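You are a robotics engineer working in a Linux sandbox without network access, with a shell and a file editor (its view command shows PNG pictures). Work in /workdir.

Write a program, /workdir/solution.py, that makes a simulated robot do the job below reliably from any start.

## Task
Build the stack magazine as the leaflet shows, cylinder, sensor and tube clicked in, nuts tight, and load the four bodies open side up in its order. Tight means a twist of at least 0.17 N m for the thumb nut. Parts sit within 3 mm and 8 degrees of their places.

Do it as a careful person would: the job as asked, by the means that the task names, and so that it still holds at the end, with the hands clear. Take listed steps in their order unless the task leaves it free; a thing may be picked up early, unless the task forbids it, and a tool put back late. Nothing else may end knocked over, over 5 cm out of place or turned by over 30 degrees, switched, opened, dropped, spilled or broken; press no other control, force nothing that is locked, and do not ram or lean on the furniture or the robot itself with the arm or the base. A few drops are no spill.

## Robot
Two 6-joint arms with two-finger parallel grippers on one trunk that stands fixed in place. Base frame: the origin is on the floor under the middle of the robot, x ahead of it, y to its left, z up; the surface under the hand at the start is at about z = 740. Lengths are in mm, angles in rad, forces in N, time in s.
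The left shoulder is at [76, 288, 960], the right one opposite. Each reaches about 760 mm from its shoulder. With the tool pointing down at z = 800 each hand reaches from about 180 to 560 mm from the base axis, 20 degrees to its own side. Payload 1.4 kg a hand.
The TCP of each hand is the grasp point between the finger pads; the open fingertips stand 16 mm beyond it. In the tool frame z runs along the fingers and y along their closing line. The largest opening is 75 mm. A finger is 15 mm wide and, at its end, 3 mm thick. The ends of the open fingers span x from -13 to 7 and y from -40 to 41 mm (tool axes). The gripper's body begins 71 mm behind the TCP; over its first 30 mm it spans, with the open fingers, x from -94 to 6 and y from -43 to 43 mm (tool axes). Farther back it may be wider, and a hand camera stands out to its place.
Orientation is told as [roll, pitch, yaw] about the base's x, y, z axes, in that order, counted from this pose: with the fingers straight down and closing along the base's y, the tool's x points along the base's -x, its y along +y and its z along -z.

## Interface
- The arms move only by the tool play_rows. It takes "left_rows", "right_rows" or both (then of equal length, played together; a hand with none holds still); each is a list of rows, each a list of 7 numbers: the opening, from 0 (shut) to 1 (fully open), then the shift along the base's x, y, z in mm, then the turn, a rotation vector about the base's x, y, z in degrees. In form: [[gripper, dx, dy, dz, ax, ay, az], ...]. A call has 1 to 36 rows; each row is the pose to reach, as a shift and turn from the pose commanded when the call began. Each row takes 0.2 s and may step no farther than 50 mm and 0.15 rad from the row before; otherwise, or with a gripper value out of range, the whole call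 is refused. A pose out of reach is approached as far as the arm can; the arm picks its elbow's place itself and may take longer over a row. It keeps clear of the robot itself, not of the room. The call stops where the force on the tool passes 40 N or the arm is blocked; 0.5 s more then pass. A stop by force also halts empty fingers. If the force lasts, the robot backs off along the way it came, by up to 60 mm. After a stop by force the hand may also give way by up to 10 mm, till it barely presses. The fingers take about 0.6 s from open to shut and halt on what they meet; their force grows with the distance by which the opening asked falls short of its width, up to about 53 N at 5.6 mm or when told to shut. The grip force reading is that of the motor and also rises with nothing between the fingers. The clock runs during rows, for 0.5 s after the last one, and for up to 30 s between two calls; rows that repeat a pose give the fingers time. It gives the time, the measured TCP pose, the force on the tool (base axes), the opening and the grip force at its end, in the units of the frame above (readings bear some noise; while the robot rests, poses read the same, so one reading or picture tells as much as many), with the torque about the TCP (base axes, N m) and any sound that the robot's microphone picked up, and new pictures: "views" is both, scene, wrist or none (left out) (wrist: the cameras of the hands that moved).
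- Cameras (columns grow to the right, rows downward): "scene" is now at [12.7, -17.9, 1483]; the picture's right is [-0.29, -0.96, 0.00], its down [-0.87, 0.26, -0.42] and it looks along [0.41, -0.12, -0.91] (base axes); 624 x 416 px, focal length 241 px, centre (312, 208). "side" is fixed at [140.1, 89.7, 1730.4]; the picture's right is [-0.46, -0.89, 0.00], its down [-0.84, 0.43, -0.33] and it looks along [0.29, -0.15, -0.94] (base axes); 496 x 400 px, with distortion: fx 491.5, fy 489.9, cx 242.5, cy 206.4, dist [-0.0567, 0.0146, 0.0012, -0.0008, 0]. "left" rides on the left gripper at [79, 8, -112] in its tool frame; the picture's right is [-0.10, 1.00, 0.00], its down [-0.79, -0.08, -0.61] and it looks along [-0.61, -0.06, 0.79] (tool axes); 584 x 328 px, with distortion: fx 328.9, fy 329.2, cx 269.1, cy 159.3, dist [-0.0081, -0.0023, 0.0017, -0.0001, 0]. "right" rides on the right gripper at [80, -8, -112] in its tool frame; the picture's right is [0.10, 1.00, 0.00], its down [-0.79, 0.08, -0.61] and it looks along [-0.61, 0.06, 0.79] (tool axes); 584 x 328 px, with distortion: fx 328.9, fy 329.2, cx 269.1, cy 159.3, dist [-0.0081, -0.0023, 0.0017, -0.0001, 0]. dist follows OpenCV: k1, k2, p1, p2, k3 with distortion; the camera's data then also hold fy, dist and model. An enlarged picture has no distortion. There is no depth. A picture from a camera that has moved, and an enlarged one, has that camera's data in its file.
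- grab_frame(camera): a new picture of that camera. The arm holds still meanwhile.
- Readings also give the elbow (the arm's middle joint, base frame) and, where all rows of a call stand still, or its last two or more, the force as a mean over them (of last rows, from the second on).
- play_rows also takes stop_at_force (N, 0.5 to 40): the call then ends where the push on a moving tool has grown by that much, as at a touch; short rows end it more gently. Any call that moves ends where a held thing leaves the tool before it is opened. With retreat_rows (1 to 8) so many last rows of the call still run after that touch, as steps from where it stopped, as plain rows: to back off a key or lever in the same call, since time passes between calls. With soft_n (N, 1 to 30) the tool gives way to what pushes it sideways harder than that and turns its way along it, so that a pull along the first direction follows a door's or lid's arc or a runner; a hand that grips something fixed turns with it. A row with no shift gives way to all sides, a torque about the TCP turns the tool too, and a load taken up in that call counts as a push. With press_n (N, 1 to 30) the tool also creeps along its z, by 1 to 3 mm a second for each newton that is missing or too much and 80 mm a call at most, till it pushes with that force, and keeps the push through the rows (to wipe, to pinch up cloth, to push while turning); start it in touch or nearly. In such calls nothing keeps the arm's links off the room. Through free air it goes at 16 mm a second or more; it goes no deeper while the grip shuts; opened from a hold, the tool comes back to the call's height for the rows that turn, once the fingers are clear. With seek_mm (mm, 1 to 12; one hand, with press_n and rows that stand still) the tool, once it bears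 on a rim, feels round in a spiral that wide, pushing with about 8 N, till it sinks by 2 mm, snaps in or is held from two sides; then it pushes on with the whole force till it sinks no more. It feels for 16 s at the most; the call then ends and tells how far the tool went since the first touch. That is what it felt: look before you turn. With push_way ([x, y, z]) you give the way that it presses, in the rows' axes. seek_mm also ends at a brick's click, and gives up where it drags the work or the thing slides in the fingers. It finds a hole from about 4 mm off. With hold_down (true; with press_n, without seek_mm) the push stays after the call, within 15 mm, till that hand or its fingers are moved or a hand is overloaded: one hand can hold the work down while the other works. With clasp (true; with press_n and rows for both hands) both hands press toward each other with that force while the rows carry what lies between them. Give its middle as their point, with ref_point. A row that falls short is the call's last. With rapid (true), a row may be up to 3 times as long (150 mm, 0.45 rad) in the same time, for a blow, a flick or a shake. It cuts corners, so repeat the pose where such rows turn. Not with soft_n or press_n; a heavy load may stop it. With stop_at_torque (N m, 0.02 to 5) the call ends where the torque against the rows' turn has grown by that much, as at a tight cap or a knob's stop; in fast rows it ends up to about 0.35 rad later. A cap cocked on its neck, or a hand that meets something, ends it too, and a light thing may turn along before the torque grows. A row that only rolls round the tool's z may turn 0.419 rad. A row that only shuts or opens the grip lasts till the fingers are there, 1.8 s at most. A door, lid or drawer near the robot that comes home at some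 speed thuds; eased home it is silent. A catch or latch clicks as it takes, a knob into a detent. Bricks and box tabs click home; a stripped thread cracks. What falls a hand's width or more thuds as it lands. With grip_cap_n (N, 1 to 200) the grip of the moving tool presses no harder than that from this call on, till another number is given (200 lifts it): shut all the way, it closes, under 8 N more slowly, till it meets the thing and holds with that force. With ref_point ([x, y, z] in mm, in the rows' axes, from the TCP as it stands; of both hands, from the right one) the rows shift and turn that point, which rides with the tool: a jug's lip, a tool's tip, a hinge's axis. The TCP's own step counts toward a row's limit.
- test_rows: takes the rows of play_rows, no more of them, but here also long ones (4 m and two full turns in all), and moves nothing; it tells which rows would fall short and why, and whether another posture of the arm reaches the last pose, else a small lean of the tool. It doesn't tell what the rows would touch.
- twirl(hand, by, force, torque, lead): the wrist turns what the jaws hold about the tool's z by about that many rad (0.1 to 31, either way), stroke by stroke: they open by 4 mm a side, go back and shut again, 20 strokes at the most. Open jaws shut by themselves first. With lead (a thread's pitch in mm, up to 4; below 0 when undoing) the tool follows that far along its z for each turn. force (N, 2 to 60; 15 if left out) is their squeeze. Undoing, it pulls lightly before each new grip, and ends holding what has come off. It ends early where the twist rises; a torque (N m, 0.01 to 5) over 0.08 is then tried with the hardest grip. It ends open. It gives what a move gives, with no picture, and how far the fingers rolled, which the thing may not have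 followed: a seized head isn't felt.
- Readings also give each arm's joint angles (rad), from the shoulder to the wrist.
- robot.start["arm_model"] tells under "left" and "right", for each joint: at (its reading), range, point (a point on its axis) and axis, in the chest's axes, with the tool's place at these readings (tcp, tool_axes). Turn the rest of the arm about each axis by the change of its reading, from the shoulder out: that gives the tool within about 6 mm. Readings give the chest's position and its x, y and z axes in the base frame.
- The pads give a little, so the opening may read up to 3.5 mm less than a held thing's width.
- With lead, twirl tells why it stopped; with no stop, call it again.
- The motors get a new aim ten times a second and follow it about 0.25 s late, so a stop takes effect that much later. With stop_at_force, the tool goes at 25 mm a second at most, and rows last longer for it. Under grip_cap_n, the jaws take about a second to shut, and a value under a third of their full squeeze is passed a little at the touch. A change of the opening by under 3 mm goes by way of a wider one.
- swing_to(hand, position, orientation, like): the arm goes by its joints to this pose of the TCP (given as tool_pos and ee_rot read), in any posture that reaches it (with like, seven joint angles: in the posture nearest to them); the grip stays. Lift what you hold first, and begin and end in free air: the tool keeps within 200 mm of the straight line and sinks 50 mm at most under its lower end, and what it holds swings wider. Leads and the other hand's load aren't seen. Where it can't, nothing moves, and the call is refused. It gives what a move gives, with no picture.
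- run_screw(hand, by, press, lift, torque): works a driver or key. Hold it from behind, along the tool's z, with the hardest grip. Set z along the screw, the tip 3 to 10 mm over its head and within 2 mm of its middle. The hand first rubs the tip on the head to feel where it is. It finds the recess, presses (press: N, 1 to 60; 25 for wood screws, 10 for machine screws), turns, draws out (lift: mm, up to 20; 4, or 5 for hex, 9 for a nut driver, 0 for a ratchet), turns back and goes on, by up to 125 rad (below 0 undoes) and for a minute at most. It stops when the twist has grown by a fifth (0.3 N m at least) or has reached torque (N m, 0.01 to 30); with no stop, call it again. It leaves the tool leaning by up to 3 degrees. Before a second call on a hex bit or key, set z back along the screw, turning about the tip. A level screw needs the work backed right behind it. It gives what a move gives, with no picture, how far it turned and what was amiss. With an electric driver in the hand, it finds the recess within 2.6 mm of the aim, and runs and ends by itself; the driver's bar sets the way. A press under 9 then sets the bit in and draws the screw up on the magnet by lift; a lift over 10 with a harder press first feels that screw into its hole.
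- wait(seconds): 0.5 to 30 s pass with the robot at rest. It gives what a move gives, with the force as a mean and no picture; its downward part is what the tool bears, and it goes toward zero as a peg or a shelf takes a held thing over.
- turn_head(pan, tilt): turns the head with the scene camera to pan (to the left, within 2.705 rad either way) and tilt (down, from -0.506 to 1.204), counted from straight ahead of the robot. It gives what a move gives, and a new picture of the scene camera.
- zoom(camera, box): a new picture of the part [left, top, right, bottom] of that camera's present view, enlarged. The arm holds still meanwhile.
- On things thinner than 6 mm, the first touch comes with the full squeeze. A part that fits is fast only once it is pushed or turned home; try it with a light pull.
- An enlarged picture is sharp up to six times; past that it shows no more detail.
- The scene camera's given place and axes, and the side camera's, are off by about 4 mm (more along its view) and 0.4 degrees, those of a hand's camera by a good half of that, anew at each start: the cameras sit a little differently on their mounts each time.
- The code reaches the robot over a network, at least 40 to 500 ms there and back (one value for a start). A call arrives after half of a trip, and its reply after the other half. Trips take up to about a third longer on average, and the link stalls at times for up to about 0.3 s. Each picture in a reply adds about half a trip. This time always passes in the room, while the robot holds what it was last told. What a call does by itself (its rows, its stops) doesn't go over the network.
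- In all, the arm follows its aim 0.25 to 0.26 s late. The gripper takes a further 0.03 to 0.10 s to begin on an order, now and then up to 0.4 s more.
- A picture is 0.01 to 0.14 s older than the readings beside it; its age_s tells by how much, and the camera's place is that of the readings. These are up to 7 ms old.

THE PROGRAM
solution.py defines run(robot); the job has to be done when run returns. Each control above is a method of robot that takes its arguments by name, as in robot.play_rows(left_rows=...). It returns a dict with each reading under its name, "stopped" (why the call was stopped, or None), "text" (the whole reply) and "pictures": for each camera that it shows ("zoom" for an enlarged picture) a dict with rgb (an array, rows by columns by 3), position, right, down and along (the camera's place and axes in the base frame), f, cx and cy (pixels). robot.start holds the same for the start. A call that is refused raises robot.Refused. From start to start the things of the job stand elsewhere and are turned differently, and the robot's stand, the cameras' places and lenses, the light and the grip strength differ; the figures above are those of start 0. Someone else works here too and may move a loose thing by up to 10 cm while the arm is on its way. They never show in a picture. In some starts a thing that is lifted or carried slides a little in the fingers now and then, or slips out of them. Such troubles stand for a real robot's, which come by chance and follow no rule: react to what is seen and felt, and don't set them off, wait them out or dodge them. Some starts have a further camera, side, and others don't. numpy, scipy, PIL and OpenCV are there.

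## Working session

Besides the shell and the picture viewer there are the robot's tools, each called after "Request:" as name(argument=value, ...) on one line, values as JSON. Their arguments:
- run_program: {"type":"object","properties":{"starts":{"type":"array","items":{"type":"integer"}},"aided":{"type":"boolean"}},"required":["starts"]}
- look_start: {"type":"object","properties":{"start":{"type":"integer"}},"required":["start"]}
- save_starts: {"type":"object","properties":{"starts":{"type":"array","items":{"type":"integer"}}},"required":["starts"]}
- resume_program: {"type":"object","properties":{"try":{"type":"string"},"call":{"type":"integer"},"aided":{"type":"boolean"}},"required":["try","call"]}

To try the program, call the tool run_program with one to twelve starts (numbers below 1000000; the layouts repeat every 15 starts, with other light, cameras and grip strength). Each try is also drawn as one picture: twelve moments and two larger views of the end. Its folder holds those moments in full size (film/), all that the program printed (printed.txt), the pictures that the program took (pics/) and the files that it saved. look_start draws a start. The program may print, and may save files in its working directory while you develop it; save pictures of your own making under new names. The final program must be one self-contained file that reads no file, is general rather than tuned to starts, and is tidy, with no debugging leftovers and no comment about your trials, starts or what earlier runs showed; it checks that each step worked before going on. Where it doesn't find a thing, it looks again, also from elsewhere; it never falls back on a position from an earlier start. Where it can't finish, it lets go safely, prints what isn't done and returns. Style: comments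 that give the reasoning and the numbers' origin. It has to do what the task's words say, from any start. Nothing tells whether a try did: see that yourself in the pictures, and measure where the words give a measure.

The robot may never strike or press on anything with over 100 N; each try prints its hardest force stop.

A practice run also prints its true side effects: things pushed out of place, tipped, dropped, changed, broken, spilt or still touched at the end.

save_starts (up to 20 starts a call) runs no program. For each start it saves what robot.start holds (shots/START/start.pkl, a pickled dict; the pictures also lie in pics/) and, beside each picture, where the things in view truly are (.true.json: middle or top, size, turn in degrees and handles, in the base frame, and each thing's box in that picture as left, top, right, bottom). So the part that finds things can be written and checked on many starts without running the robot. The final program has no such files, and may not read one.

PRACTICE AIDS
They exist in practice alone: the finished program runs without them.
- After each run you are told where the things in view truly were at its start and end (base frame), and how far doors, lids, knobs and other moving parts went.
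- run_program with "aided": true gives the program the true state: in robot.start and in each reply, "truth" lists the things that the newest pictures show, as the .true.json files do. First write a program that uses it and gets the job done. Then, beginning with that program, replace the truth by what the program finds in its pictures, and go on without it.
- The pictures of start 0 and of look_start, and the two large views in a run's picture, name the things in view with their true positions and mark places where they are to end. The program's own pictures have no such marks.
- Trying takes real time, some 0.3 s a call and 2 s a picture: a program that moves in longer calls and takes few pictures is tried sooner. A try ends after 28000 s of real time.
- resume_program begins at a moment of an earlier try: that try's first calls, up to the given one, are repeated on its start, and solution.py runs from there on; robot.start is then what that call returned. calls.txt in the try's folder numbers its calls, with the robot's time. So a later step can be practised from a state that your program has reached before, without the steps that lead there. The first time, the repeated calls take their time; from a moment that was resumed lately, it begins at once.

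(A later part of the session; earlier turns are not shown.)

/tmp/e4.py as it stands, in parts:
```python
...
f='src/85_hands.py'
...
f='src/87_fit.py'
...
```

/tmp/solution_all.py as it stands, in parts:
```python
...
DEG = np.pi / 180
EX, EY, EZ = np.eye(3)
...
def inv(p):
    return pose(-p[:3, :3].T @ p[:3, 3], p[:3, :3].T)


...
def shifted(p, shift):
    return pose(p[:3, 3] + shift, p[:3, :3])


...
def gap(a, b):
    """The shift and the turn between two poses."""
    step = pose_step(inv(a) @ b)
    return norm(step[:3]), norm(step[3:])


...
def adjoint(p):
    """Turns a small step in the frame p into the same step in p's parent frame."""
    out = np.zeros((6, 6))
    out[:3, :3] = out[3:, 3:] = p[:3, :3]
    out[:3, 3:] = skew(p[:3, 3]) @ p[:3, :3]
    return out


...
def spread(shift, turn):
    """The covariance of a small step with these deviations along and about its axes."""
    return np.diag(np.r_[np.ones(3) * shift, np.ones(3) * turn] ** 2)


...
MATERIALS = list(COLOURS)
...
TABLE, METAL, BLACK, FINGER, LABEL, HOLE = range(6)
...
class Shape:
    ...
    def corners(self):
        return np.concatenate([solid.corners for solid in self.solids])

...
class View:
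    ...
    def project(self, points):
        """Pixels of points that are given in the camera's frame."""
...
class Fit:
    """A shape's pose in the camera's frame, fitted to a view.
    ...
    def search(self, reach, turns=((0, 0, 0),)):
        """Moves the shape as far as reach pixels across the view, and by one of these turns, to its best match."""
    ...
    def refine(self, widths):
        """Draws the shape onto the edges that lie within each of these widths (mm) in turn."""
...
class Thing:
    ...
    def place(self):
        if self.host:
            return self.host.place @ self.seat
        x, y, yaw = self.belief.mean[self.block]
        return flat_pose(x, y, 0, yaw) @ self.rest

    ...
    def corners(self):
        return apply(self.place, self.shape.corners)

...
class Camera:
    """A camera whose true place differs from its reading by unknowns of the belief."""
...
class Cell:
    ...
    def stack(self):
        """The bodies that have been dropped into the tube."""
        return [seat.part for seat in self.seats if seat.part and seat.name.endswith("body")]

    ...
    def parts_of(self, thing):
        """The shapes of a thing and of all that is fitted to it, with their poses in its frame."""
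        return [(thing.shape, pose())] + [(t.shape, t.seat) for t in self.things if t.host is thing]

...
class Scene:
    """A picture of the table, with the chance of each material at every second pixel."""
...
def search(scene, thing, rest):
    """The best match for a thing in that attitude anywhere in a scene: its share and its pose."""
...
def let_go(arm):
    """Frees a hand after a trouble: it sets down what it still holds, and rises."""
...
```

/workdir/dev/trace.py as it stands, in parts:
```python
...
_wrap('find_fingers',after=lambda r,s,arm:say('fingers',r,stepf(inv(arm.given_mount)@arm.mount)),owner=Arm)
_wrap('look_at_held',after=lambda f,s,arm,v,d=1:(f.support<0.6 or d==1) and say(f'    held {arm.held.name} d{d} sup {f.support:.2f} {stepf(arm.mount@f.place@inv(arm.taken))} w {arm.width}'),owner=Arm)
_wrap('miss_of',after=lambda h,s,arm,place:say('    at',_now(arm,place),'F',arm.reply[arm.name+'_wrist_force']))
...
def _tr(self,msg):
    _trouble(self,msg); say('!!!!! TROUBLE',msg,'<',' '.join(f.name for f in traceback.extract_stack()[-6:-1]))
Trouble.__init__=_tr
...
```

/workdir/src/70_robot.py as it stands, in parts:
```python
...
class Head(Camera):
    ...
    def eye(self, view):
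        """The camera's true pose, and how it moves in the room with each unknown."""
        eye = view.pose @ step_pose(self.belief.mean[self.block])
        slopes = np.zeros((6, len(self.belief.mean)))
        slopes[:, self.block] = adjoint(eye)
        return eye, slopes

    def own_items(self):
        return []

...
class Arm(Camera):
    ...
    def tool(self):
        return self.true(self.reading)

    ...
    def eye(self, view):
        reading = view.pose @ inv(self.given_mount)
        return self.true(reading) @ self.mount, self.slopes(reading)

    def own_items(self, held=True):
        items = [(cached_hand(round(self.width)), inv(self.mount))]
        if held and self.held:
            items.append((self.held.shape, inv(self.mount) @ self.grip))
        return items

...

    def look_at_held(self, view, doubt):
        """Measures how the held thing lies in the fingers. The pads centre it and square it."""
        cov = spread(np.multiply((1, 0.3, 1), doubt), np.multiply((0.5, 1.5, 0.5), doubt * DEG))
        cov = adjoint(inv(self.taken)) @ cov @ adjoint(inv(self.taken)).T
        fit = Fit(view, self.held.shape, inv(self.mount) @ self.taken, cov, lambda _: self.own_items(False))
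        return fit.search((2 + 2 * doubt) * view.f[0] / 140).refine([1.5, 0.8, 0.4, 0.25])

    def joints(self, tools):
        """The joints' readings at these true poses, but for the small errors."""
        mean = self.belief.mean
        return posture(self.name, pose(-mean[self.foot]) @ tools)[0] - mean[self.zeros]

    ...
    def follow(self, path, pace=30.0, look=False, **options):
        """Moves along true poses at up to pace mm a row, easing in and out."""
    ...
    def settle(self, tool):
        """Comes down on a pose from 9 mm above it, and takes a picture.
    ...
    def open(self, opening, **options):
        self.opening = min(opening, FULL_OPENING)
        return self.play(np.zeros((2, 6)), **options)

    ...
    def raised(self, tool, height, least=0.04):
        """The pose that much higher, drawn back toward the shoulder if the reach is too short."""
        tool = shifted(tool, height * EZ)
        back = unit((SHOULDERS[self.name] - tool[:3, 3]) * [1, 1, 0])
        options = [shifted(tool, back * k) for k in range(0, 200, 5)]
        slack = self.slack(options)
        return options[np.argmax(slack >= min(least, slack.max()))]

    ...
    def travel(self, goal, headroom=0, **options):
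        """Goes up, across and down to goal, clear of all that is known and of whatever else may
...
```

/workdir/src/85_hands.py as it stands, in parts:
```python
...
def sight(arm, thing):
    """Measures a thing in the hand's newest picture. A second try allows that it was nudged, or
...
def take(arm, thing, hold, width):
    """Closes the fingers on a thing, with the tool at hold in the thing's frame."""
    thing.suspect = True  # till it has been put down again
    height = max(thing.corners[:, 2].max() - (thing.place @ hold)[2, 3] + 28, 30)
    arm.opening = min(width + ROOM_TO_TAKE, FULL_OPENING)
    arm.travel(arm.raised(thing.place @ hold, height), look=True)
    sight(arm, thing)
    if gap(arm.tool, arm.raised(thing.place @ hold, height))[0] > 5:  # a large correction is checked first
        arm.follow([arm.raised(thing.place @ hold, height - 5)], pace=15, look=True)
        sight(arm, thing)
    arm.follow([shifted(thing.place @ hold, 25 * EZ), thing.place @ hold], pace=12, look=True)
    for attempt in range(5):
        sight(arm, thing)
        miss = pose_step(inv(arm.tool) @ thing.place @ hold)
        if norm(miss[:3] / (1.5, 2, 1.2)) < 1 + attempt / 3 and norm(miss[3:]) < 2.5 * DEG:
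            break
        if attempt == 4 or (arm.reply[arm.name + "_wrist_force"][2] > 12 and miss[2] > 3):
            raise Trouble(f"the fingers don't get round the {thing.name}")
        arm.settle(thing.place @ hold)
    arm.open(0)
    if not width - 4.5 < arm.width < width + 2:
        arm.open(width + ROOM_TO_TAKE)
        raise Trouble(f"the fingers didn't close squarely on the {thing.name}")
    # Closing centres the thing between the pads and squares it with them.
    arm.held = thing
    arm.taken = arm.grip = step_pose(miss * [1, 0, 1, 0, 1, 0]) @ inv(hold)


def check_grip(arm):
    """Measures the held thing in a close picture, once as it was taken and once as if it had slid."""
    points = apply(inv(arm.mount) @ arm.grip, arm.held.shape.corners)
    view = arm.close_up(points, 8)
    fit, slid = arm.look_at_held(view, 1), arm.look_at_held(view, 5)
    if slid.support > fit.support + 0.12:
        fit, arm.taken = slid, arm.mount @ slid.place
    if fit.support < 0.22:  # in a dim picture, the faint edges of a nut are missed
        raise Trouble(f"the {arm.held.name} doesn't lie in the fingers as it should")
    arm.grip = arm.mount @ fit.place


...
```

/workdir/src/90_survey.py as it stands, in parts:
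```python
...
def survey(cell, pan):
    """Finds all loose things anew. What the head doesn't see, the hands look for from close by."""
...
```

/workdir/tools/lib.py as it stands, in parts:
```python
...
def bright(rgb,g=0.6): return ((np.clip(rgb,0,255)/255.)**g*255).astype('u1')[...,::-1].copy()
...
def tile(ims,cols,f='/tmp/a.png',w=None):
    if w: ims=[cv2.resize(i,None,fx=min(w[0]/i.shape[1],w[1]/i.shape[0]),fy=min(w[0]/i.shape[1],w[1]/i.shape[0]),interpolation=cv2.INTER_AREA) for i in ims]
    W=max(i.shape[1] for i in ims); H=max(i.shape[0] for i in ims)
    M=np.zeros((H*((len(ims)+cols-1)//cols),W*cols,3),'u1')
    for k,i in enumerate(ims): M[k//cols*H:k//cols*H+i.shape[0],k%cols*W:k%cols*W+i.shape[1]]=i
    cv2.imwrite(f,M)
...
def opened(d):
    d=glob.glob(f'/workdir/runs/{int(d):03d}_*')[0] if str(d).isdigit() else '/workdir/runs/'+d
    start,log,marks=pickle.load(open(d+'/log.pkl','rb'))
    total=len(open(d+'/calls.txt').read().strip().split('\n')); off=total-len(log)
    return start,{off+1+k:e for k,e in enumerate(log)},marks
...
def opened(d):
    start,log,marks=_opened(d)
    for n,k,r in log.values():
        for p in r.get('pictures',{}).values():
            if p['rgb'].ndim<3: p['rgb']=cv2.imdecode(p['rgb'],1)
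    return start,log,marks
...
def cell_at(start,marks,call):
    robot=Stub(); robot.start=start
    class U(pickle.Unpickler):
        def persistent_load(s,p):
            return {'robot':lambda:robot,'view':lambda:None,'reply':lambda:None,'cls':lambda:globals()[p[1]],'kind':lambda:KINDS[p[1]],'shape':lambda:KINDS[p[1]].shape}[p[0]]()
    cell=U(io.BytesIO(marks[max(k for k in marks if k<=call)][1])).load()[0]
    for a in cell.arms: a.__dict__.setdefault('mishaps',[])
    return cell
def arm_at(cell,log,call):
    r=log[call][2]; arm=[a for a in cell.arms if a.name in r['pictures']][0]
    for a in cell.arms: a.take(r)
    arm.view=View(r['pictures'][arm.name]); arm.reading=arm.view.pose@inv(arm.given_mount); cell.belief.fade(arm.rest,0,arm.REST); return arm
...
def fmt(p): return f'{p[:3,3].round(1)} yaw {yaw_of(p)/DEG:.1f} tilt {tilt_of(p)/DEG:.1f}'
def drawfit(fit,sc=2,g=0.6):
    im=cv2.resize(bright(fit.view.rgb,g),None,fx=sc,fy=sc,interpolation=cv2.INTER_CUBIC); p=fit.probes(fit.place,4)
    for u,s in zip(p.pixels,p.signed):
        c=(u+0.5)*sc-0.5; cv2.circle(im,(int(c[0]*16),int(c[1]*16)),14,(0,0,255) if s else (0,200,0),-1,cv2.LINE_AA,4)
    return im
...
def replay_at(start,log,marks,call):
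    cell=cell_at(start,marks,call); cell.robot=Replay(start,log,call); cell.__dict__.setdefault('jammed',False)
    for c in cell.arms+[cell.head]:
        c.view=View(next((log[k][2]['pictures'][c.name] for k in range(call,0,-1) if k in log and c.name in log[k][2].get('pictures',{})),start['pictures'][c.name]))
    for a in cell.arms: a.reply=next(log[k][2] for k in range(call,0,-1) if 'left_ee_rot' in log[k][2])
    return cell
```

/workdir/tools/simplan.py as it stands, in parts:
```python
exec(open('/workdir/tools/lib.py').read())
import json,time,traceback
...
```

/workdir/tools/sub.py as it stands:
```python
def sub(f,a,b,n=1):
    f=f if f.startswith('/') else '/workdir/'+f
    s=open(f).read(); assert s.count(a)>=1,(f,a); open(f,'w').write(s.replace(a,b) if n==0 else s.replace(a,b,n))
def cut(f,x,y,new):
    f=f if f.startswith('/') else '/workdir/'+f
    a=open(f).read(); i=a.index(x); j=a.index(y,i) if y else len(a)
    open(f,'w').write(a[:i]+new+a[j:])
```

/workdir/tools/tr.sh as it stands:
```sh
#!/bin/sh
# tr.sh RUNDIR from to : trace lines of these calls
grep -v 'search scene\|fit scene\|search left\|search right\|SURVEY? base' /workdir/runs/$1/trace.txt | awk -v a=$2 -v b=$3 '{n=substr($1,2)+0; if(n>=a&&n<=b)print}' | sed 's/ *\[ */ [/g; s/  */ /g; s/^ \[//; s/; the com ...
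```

```bash
cd /workdir; export OMP_NUM_THREADS=1; cat > /tmp/ed.py <<'E'
exec(open('/workdir/tools/sub.py').read())
cut('src/70_robot.py','    def look_at_held(self, view, doubt):','    def joints(self, tools):','''    def look_at_held(self, view, slide):
        """Measures how the held thing lies in the fingers, with the base behind it. The pads centre
        it and square it; since then it may have slid by slide mm, mostly downward."""
        cov = spread(np.multiply((1, 0.3, 1), 1 + slide / 4), np.multiply((0.5, 1.5, 0.5), (1 + slide) * DEG))
        cov[:3, :3] += slide ** 2 * np.outer(self.tool[2, :3], self.tool[2, :3])
        cov = adjoint(inv(self.taken)) @ cov @ adjoint(inv(self.taken)).T
        base = inv(self.eye(view)[0]) @ self.cell.base.place
        behind = [(shape, base @ place) for shape, place in self.cell.parts_of(self.cell.base)]
        fit = Fit(view, self.held.shape, inv(self.mount) @ self.taken, cov, lambda _: self.own_items(False) + behind)
        return fit.search((4 + 2 * slide) * view.f[0] / 140).refine([1.5, 0.8, 0.4, 0.25])

''')
sub('src/85_hands.py','''    fit, slid = arm.look_at_held(view, 1), arm.look_at_held(view, 5)
    if slid.support > fit.support + 0.12:
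''','''    fit, slid = arm.look_at_held(view, 0), arm.look_at_held(view, 5)
    if slid.support > fit.support + (0.12 if gap(arm.mount @ fit.place, arm.taken)[0] < 2 else -0.04):
''')
sub('src/85_hands.py','''    if fit.support < 0.22:  # in a dim picture, the faint edges of a nut are missed
''','''    if fit.support < 0.3:  # in a dim picture, the faint edges of a nut are missed
''')
sub('src/85_hands.py','''    height = max(thing.corners[:, 2].max() - (thing.place @ hold)[2, 3] + 28, 30)
''','''    height = max(thing.corners[:, 2].max() - (thing.place @ hold)[2, 3] + 24, 25)  # the tips 8 mm over it
''')
sub('src/85_hands.py','''    arm.travel(arm.raised(thing.place @ hold, height), look=True)
    sight(arm, thing)
    if gap(arm.tool, arm.raised(thing.place @ hold, height))[0] > 5:  # a large correction is checked first
        arm.follow([arm.raised(thing.place @ hold, height - 5)], pace=15, look=True)
        sight(arm, thing)
    arm.follow([shifted(thing.place @ hold, 25 * EZ), thing.place @ hold], pace=12, look=True)
''','''    arm.travel(arm.raised(thing.place @ hold, height + 5), look=True)
    sight(arm, thing)
    for _ in range(3):  # the joints have play, so a correction is checked before the fingers go down
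        if gap(arm.tool, arm.raised(thing.place @ hold, height + 2))[0] < 4:
            break
        arm.settle(arm.raised(thing.place @ hold, height))
        sight(arm, thing)
    arm.follow([shifted(thing.place @ hold, 20 * EZ), thing.place @ hold], pace=5, look=True, stop_at_force=25)
''')
sub('dev/trace.py',"lambda f,s,arm,v,d=1:(f.support<0.6 or d==1)","lambda f,s,arm,v,d=1:(f.support<0.6 or d==0 or gap(arm.mount@f.place,arm.taken)[0]>3)")
E
python3 /tmp/ed.py; grep -H TROUBLE runs/045_start*/trace.txt | grep -v 'start70\|start81' | sed 's/runs.045_start//; s/.trace.txt//; s/!!!!! TROUBLE//; s/; the commanded.*one//' | cut -c1-200
```

```text
71:[121 385s]  the nut isn't where it was expected < work fill new take sight
73:[21 86s]  the bridge isn't where it was expected < bring_base relocate new take sight
76:[44 169s]  the left arm was held up (short of its goal) < work bring_base drag follow play_poses
76:[74 255s]  the left arm was held up (stopped in row 4 (left hand): the held thing left the tool) < work fill leave follow play_poses
79:[371 1206s]  the teal body has slipped out of the fingers < put travel follow play_poses play
80:[72 274s]  the left arm was held up (stopped in row 5 (left hand): the force on the tool passed its limit at 40 N (the readings are from after the stop)) < fill new take follow play_poses
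80:[89 330s]  the left arm was held up (stopped in row 5 (left hand): the force on the tool passed its limit at 40 N (the readings are from after the stop)) < relocate new take follow play_poses
80:[119 418s]  the left arm was held up (stopped in row 4 (left hand): the held thing left the tool) < work fill leave follow play_poses
80:[174 600s]  the nut can't be lined up < work fill insert new line_up
80:[275 886s]  no hand can get at the nut < fill new plan_step new plan_aside
```

```bash
cd /workdir; export OMP_NUM_THREADS=1; tools/tr.sh 045_start80 272 296 200; cat > /tmp/a.py <<'E'
exec(open('/workdir/tools/lib.py').read())
start,log,marks=opened('045_start80')
for c in (192,194):
    print(c,log[c][0],list(log[c][2]['pictures']))
cell=replay_at(start,log,marks,174)
import traceback
_loc=locate; ims=[]
def locate(scene,thing,matches):
    if thing.name=='nut':
        print(cell.robot.n,scene.camera.name,[(round(m[0],2),fmt(m[1])) for m in matches])
    _loc(scene,thing,matches)
    if thing.name=='nut': print('  ->',thing.lost,fmt(thing.place))
_fit=Camera.fit
def fit(self,view,thing,*a,**k):
    f=_fit(self,view,thing,*a,**k)
    if thing.name=='nut':
        print('   fit',f.support); im=drawfit(f,3); u=(view.project(f.place[:3,3])*3).astype(int); ims.append(im[max(u[1]-150,0):u[1]+150,max(u[0]-150,0):u[0]+150])
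    return f
Camera.fit=fit
try:
    for a in cell.arms: let_go(a)
    survey(cell,0.2)
except Exception: traceback.print_exc()
tile(ims,4)
E
python3 /tmp/a.py; sed -n 1,118p src/90_survey.py
```

```text
273 883s] nut h 52.66 rows 13 twist 0.35 
275 886s] !!!!! TROUBLE no hand can get at the nut < fill new plan_step new plan_aside
289 912s] fit right nut sup 0.47 innov [-1.5 0.6 3. ] [8.7 0.1 -0. ]
289 912s] inspect nut [380. -265.5 740. ] yaw 3.9 tilt 0.0 TRUE [381.0, -265.0] z [740.0, 752.0] yaw 63.0 tilt 0
289 912s] -- drag None base [396.6 30.7 740. ] yaw -53.5 tilt 0.0 TRUE [399.0, 35.0] z [740.0, 803.0] yaw -54.0 tilt 0
289 912s] ===== nut:r lean 0/0 w22 cost 0.2 from [380. -265.] to [323. 32.] 46
293 931s] took nut in 4 w 20.2 gf 50.6
295 934s] held nut d1 sup 0.82 [0.3 -0. 0.4] [0. -0.1 0. ] w 20.2
192 play_rows ['right']
194 play_rows ['left']
191 scene [(np.float64(0.91), '[490.  87. 740.] yaw -4.0 tilt 0.0')]
   fit 0.9248455968023058
  -> False [491.2  85.6 740. ] yaw -2.6 tilt 0.0
191 scene [(np.float64(0.92), '[ 378.9 -267.8  740. ] yaw 12.0 tilt 0.0')]
   fit 0.8770535421189221
  -> False [ 379.7 -269.   740. ] yaw 15.9 tilt 0.0


# ---------------------------------------------------------------------------
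# The survey: what lies where on the table, and what the leaflet asks for.
# ---------------------------------------------------------------------------

# How each material differs from the table round it, as mean and deviation: in the logarithm of
# its brightness, of red over green and of blue over green. Shadows hardly change the last two.
LOOKS = {
    "table": ((-0.08, 0.2), (0, 0.012), (0, 0.011)), "white": ((0, 0.25), (0, 0.012), (0.031, 0.011)),
    "metal": ((-0.25, 0.35), (-0.04, 0.025), (0.1, 0.03)), "black": ((-1.6, 0.4), (-0.04, 0.04), (0.14, 0.06)),
    "yellow": ((-0.8, 0.5), (0.17, 0.05), (-1.1, 0.35)), "brass": ((-0.65, 0.3), (0.09, 0.03), (-0.39, 0.08)),
    "blue": ((-0.65, 0.2), (-0.35, 0.13), (0.55, 0.13)), "red": ((-0.85, 0.35), (0.42, 0.15), (-0.08, 0.16)),
    "purple": ((-1.1, 0.5), (0.37, 0.15), (0.75, 0.25)), "teal": ((-1.1, 0.5), (-0.9, 0.35), (0.04, 0.04)),
    "clear": ((-0.45, 0.2), (-0.27, 0.08), (0.26, 0.09)),
}
LEAST_MATCH, SURE_MATCH = 0.6, 0.78  # shares of a thing's picture that look as expected


class Scene:
    """A picture of the table, with the chance of each material at every second pixel."""

    def __init__(self, camera, view):
        self.camera, self.view, self.eye = camera, view, camera.eye(view)[0]
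        self.grid = np.stack(np.meshgrid(*(np.arange(0.0, n, 2) for n in view.size)), -1)
        self.ground = self.on_level(self.grid, TABLE_Z)
        r, g, b = np.moveaxis(np.log(cv2.GaussianBlur(view.rgb, (0, 0), 1.0)[::2, ::2] + 8), -1, 0)
        looks = np.stack([(r + g + b) / 3, r - g, b - g], -1)
        # The table fills most of the middle. From there a smooth fit follows the light across it.
        u, v = np.moveaxis(self.grid / view.size - 0.5, -1, 0)
        terms = np.stack([u ** 0, u, v, u * u, u * v, v * v], -1)
        self.claimed = np.isfinite(cast(camera.own_items(), view.rays(self.grid).reshape(-1, 3))[0]).reshape(u.shape)
        x, y = np.moveaxis(self.ground[..., :2], -1, 0)
        middle = ~self.claimed & (x > (camera.cell.table_front or 350)) & (x < 640) & (np.abs(y) < 400)
        if middle.mean() < 0.02:
            raise Trouble("the picture shows too little of the table")
        rest = looks - np.median(looks[middle], 0)
        for region in (middle, x < 800, x < 800):
            bare = region & ~self.claimed & (np.abs(rest) < (0.25, 0.018, 0.018)).all(-1)
            rest = looks - terms @ np.linalg.lstsq(terms[bare][::7], looks[bare][::7], rcond=None)[0]
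        self.chances = np.zeros((len(MATERIALS), *u.shape), np.float32)
        for name, look in LOOKS.items():
            mean, deviation = np.transpose(look)
            square = (((rest - mean) / deviation) ** 2).sum(-1)
            self.chances[MATERIALS.index(name)] = (1 + square / 8) ** -6 / deviation.prod() ** 0.5
        self.chances /= self.chances.sum(0) + 0.2  # the rest is for what looks like none of them
        self.chances[LABEL] = self.chances[METAL]  # they have the same hue
        self.chances[HOLE] = np.clip(-0.5 - rest[..., 0], 0, 1)  # dark, of any hue
        # Pixels on an edge are mixed, so each counts half as the best of its neighbours.
        self.chances = (self.chances + ndimage.maximum_filter(self.chances, (1, 3, 3))) / 2

    def on_level(self, pixels, z):
        rays = self.view.rays(pixels) @ self.eye[:3, :3].T
        return self.eye[:3, 3] + rays * (z - self.eye[2, 3]) / np.minimum(rays[..., 2:], -0.01)

    def pixels(self, points):
        return self.view.project(apply(inv(self.eye), points))

    def chance(self, points, materials):
        """The chance that these points show those materials; under even where they can't be seen."""
        pixels = self.pixels(points)
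        x, y = np.moveaxis(np.rint(np.clip(pixels, 0, self.view.size - 2) / 2).astype(int), -1, 0)
        return np.where(self.view.inside(pixels) & ~self.claimed[y, x], self.chances[materials, y, x], 0.45)

    def claim(self, points, materials):
        """Notes that these materials, within the outline of the points, are accounted for."""
        hull = np.zeros(self.claimed.shape, np.uint8)
        cv2.fillConvexPoly(hull, np.int32(outline_of(self.pixels(points)) / 2), 1)
        self.claimed |= ndimage.binary_dilation(hull, iterations=2) & (self.chances[materials].sum(0) > 0.2)

    def claim_thing(self, thing):
        parts = self.camera.cell.parts_of(thing)
        self.claim(np.concatenate([apply(thing.place @ p, shape.corners) for shape, p in parts]), materials_of(parts))

    def blobs(self, materials, size, height, count):
        """The spots on the table that most look like a patch of these materials, size mm across."""
        scale = self.view.f[0] / 2 / np.median(np.linalg.norm(self.ground - self.eye[:3, 3], axis=-1))
        cell, (x, y) = self.camera.cell, np.moveaxis(self.ground[..., :2], -1, 0)
        free = ~self.claimed & (x > cell.table_front) & (x < 900) & (y > -600) & (y < cell.wall)
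        blob = cv2.GaussianBlur(self.chances[materials].sum(0) * free, (0, 0), size * scale / 4)
        blob *= cv2.blur(np.maximum(self.chances[TABLE], self.claimed), (int(2 * size * scale),) * 2)  # not on the robot
        peaks = (blob == ndimage.maximum_filter(blob, int(size * scale / 2) + 3)) & (blob > 0.05)
        best = self.grid[peaks][np.argsort(-blob[peaks])[:count]]
        return self.on_level(best, TABLE_Z + height / 2) - height / 2 * EZ

    def template(self, parts, place):
        """What should show on a thing at place and in a 5 mm rim round it: points in its frame,
        their materials, and weights that give small marks a say. parts are its shapes and poses."""
        corners = np.concatenate([apply(place @ p, shape.corners) for shape, p in parts])
        pixels = self.pixels(corners)
        rim = 5 * self.view.f[0] / norm(place[:3, 3] - self.eye[:3, 3])
        low, high = pixels.min(0) - rim, pixels.max(0) + rim
        pitch = np.sqrt((high - low).prod() / 900)
        grid = np.stack(np.meshgrid(*(np.arange(a, b, pitch) for a, b in zip(low, high))), -1)
        rays = self.view.rays(grid).reshape(-1, 3)
        depth, _, materials = cast([(shape, inv(self.eye) @ place @ p) for shape, p in parts], rays)
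        hit = np.isfinite(depth)
        points = self.on_level(grid, TABLE_Z).reshape(-1, 3)
        points[hit] = apply(self.eye, rays[hit] * depth[hit, None])
        keep = (ndimage.distance_transform_edt(~hit.reshape(grid.shape[:2])) <= max(rim / pitch, 1)).ravel()
        weights = np.bincount(materials[keep])[materials[keep]] ** -0.4
        return apply(inv(place), points[keep]), materials[keep], weights / weights.sum()

    def match(self, template, place, reach=0.0):
        """The best match of a template within reach of place: the share that fits, and the pose."""
        points, materials, weights = template
        steps = np.array(list(itertools.product(np.linspace(-1, 1, 7), repeat=2)))
        for span in (reach, reach / 3, reach / 9):
            shifts = np.insert(steps * span, 2, 0, 1)
            shares = self.chance(apply(place, points) + shifts[:, None], materials) @ weights
            place = shifted(place, shifts[shares.argmax()])
        return shares.max(), place


def best_match(matches):
    return max(matches, key=lambda match: match[0], default=(0.0, None))

Traceback (most recent call last):
  File "/tmp/a.py", line 22, in <module>
    survey(cell,0.2)
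    ~~~~~~^^^^^^^^^^
  File "solution_all", line 2391, in survey
  File "solution_all", line 2406, in inspect
  File "/tmp/a.py", line 10, in locate
    print(cell.robot.n,scene.camera.name,[(round(m[0],2),fmt(m[1])) for m in matches])
                                                         ~~~^^^^^^
  File "<string>", line 59, in fmt
TypeError: 'NoneType' object is not subscriptable
```

View /tmp/a.png

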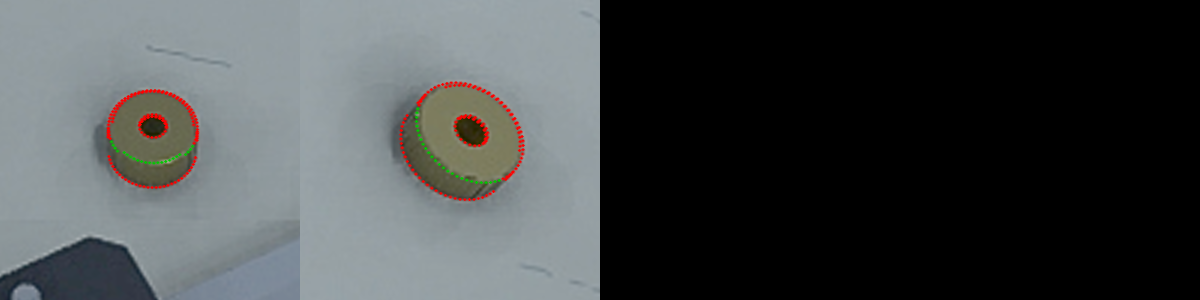

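```bash
cd /workdir; export OMP_NUM_THREADS=1; cat > /tmp/a.py <<'E'
exec(open('/workdir/tools/lib.py').read())
ims=[]
for d,m,cs in (('045_start80',194,(192,194)),('045_start81',250,(257,))):
  start,log,marks=opened(d)
  for c in cs:
    cell=cell_at(start,marks,m); arm=arm_at(cell,log,c); sc=Scene(arm,arm.view)
    ims+= [bright(arm.view.rgb), cv2.resize(np.uint8(255*np.stack([sc.chances[TABLE],sc.chances[MATERIALS.index('brass')],sc.claimed],-1)),None,fx=2,fy=2)]
    r,g,b=np.moveaxis(np.log(cv2.GaussianBlur(arm.view.rgb,(0,0),1.0)+8),-1,0); L=np.stack([(r+g+b)/3,r-g,b-g],-1)
    m_=(L[...,2]-np.median(L[...,2])<-0.15); print(c,np.median(L[m_],0)-np.median(L.reshape(-1,3),0),L[m_].std(0),m_.sum(),np.median(arm.view.rgb))
tile(ims,2)
E
python3 /tmp/a.py
```

```text
192 [-0.66  0.15 -0.74] [0.42 0.06 0.44] 4560 145.0
194 [-0.49  0.14 -0.51] [0.39 0.05 0.4 ] 2413 119.0
257 [-0.7   0.16 -0.96] [0.48 0.07 0.48] 5952 144.0
```

View /tmp/a.png

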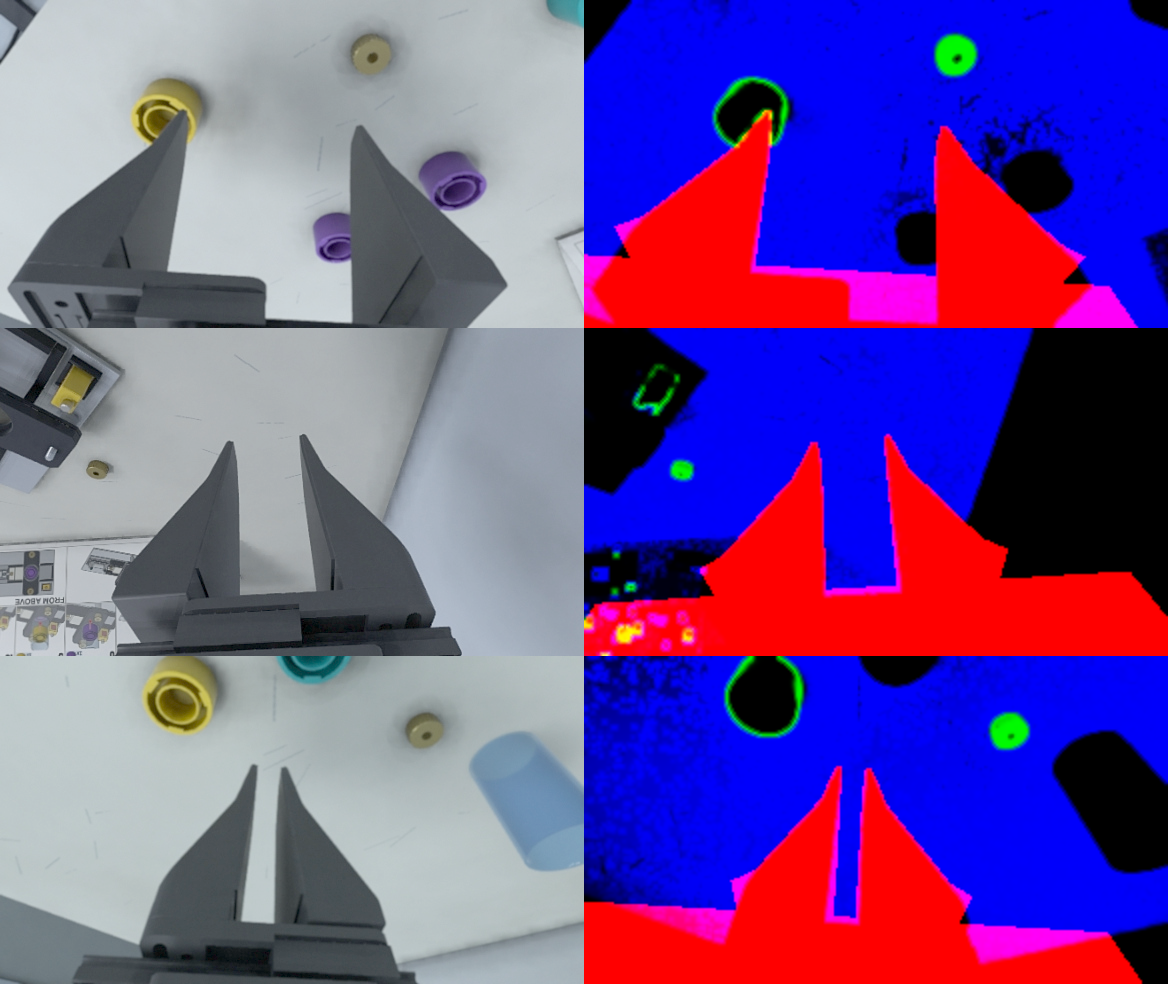

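```bash
cd /workdir; export OMP_NUM_THREADS=1; grep -H 'slipped\|lie in the fingers' runs/0[234]*/trace.txt | sed 's/runs.//; s/.trace.txt//; s/!!!!! TROUBLE//' | cut -c1-150; grep -H "SURVEY?" runs/0[34]*/trace.txt | grep -v 'tilt 0$\|base' | sed 's/runs.//; s/.trace.txt//' | cut -c1-170 | awk '{k=$1; sub(/:.*/,"",k); if(!(k in s)){s[k]=1; print}}'; sed -n 1,45p src/40_vision.py; sed -n 85,126p src/50_arm.py
```

```text
032_start52:[237 796s]  the nut doesn't lie in the fingers as it should < run work fill insert check_grip
032_start52:[290 967s]  the nut doesn't lie in the fingers as it should < run work fill insert check_grip
039_start64:[142 402s]  the nut doesn't lie in the fingers as it should < run work fill insert check_grip
045_start79:[371 1206s]  the teal body has slipped out of the fingers < put travel follow play_poses play
045_start81:[243 756s]  the nut has slipped out of the fingers < insert travel follow play_poses play
032_start57:[570 1408s]   SURVEY? tube  [366.5  52.  764. ] yaw 128.5 tilt 90.0 TRUE [342.0, 89.0] z[732.0, 837.0] yaw -117.0 tilt 51
045_start81:[261 788s]   SURVEY? nut  [ 608.2 -264.6  740. ] yaw 11.9 tilt 0.0 TRUE [607.0, -267.0] z[740.0, 752.0] yaw -92.0 tilt 180


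# ---------------------------------------------------------------------------
# Vision: fit a shape's edges to a picture.
# ---------------------------------------------------------------------------

class View:
    """A picture with its lens, and the camera's place as the robot reads it."""

    def __init__(self, picture):
        self.rgb = np.asarray(picture["rgb"], np.float32)
        self.size = np.array(self.rgb.shape[1::-1])
        self.f = np.array([picture["f"], picture.get("fy", picture["f"])], float)
        self.centre = np.array([picture["cx"], picture["cy"]]) - 0.5  # pixel 0 spans 0 to 1
        self.dist = np.array(picture.get("dist", np.zeros(5)), float)
        axes = np.c_[picture["right"], picture["down"], picture["along"]]
        self.pose = pose(picture["position"], Rotation.from_matrix(axes).as_matrix())

    def project(self, points):
        """Pixels of points that are given in the camera's frame."""
        xy = points[..., :2] / np.maximum(points[..., 2:], 1.0)
        if self.dist.any():
            k1, k2, p1, p2, _ = self.dist
            x, y = xy[..., 0], xy[..., 1]
            r2 = np.minimum(x * x + y * y, 2.0)  # the polynomial folds back far outside the picture
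            gain = 1 + r2 * (k1 + k2 * r2)
            xy = np.stack([x * gain + 2 * p1 * x * y + p2 * (r2 + 2 * x * x),
                           y * gain + 2 * p2 * x * y + p1 * (r2 + 2 * y * y)], -1)
        return xy * self.f + self.centre

    def rays(self, pixels):
        """The directions in which pixels look, but for the slight distortion."""
        return unit(np.insert((pixels - self.centre) / self.f, 2, 1.0, -1))

    def inside(self, pixels, margin=0.0):
        return ((pixels >= margin) & (pixels <= self.size - 1 - margin)).all(-1)

    def sample(self, pixels):
        pixels = pixels.astype(np.float32)
        return cv2.remap(self.rgb, pixels[..., 0], pixels[..., 1], cv2.INTER_LINEAR,
                         borderMode=cv2.BORDER_REPLICATE)


class Probes:
    """The edge points of a shape that a view should show, and what lies to either side of each."""
FINGER_SECTIONS = ((15.4, -4.7, 2.7), (6.7, -13.5, 4.35), (-10.8, -25.5, 7.35),
                   (-47.5, -54.8, 22.7), (-52.0, -75.0, 28.0))
FINGER_EDGE = 5.9


def hand_shape(opening):
    s = Shape(1.5)
    s.box((-104, 3), (-70, 70), (-85, -59), "finger")
    s.points, s.tangents = s.points[:0], s.tangents[:0]  # the palm only hides things
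    for way in (-1, 1):
        pad = way * opening / 2
        rings = [np.array([(FINGER_EDGE, pad, z), (x, pad, z), (x, pad + way * thick, z),
                           (FINGER_EDGE, pad + way * thick, z)]) for z, x, thick in FINGER_SECTIONS]
        for lower, upper in zip(rings, rings[1:]):
            s.loft(lower, upper, "finger")
    return s


def hand_points(opening):
    """Points that hem in the hand: on the fingertips, on the fingers' roots, and on the rest."""
    def fingers(heights, spacing):
        points = []
        for z in heights:
            far = np.interp(-z, (-16, -7, 11, 44, 58), (-7, -15, -28, -60, -104))
            thick = np.interp(-z, (-16, -7, 11, 52), (3, 4.4, 7.4, 28))
            points += itertools.product(np.linspace(far, 7, int((7 - far) / spacing) + 2),
                                        np.outer((-1, 1), (opening / 2, opening / 2 + thick)).flat, [z])
        return np.array(points)

    palm = list(itertools.product(np.linspace(-104, 8, 7), np.linspace(-68, 68, 8), [-58]))
    camera = list(itertools.product((70, 86, 102), (-24, 0, 24), (-102, -130)))
    wrist = [(-44, 0, z) + radius * spokes(EZ, 20) for z, radius in ((-145, 60), (-160, 85), (-230, 85))]
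    return fingers(range(16, -12, -3), 4), fingers(range(-17, -53, -7), 8), np.vstack([palm, camera, *wrist])


def trunk_room(hand, tools):
    """How far the hand's corners are from where the robot would refuse to go: from the plate that
    it stands on, the arm's own foot and the head's mast. The sizes were felt out with test_rows."""
    corners = [(0, -40, 10), (0, 40, 10), *itertools.product((-95, 0), (-45, 45), [-70]), (95, 0, -115), WRIST_IN_TOOL]
    x, y, z = np.moveaxis(apply(tools, corners), -1, 0)
    foot = np.hypot(x - SHOULDERS[hand][0], y - SHOULDERS[hand][1])
    return np.minimum(np.maximum(x - 190, z - 910), np.minimum(foot - 75, np.hypot(x, y) - 100)).min(-1)
```

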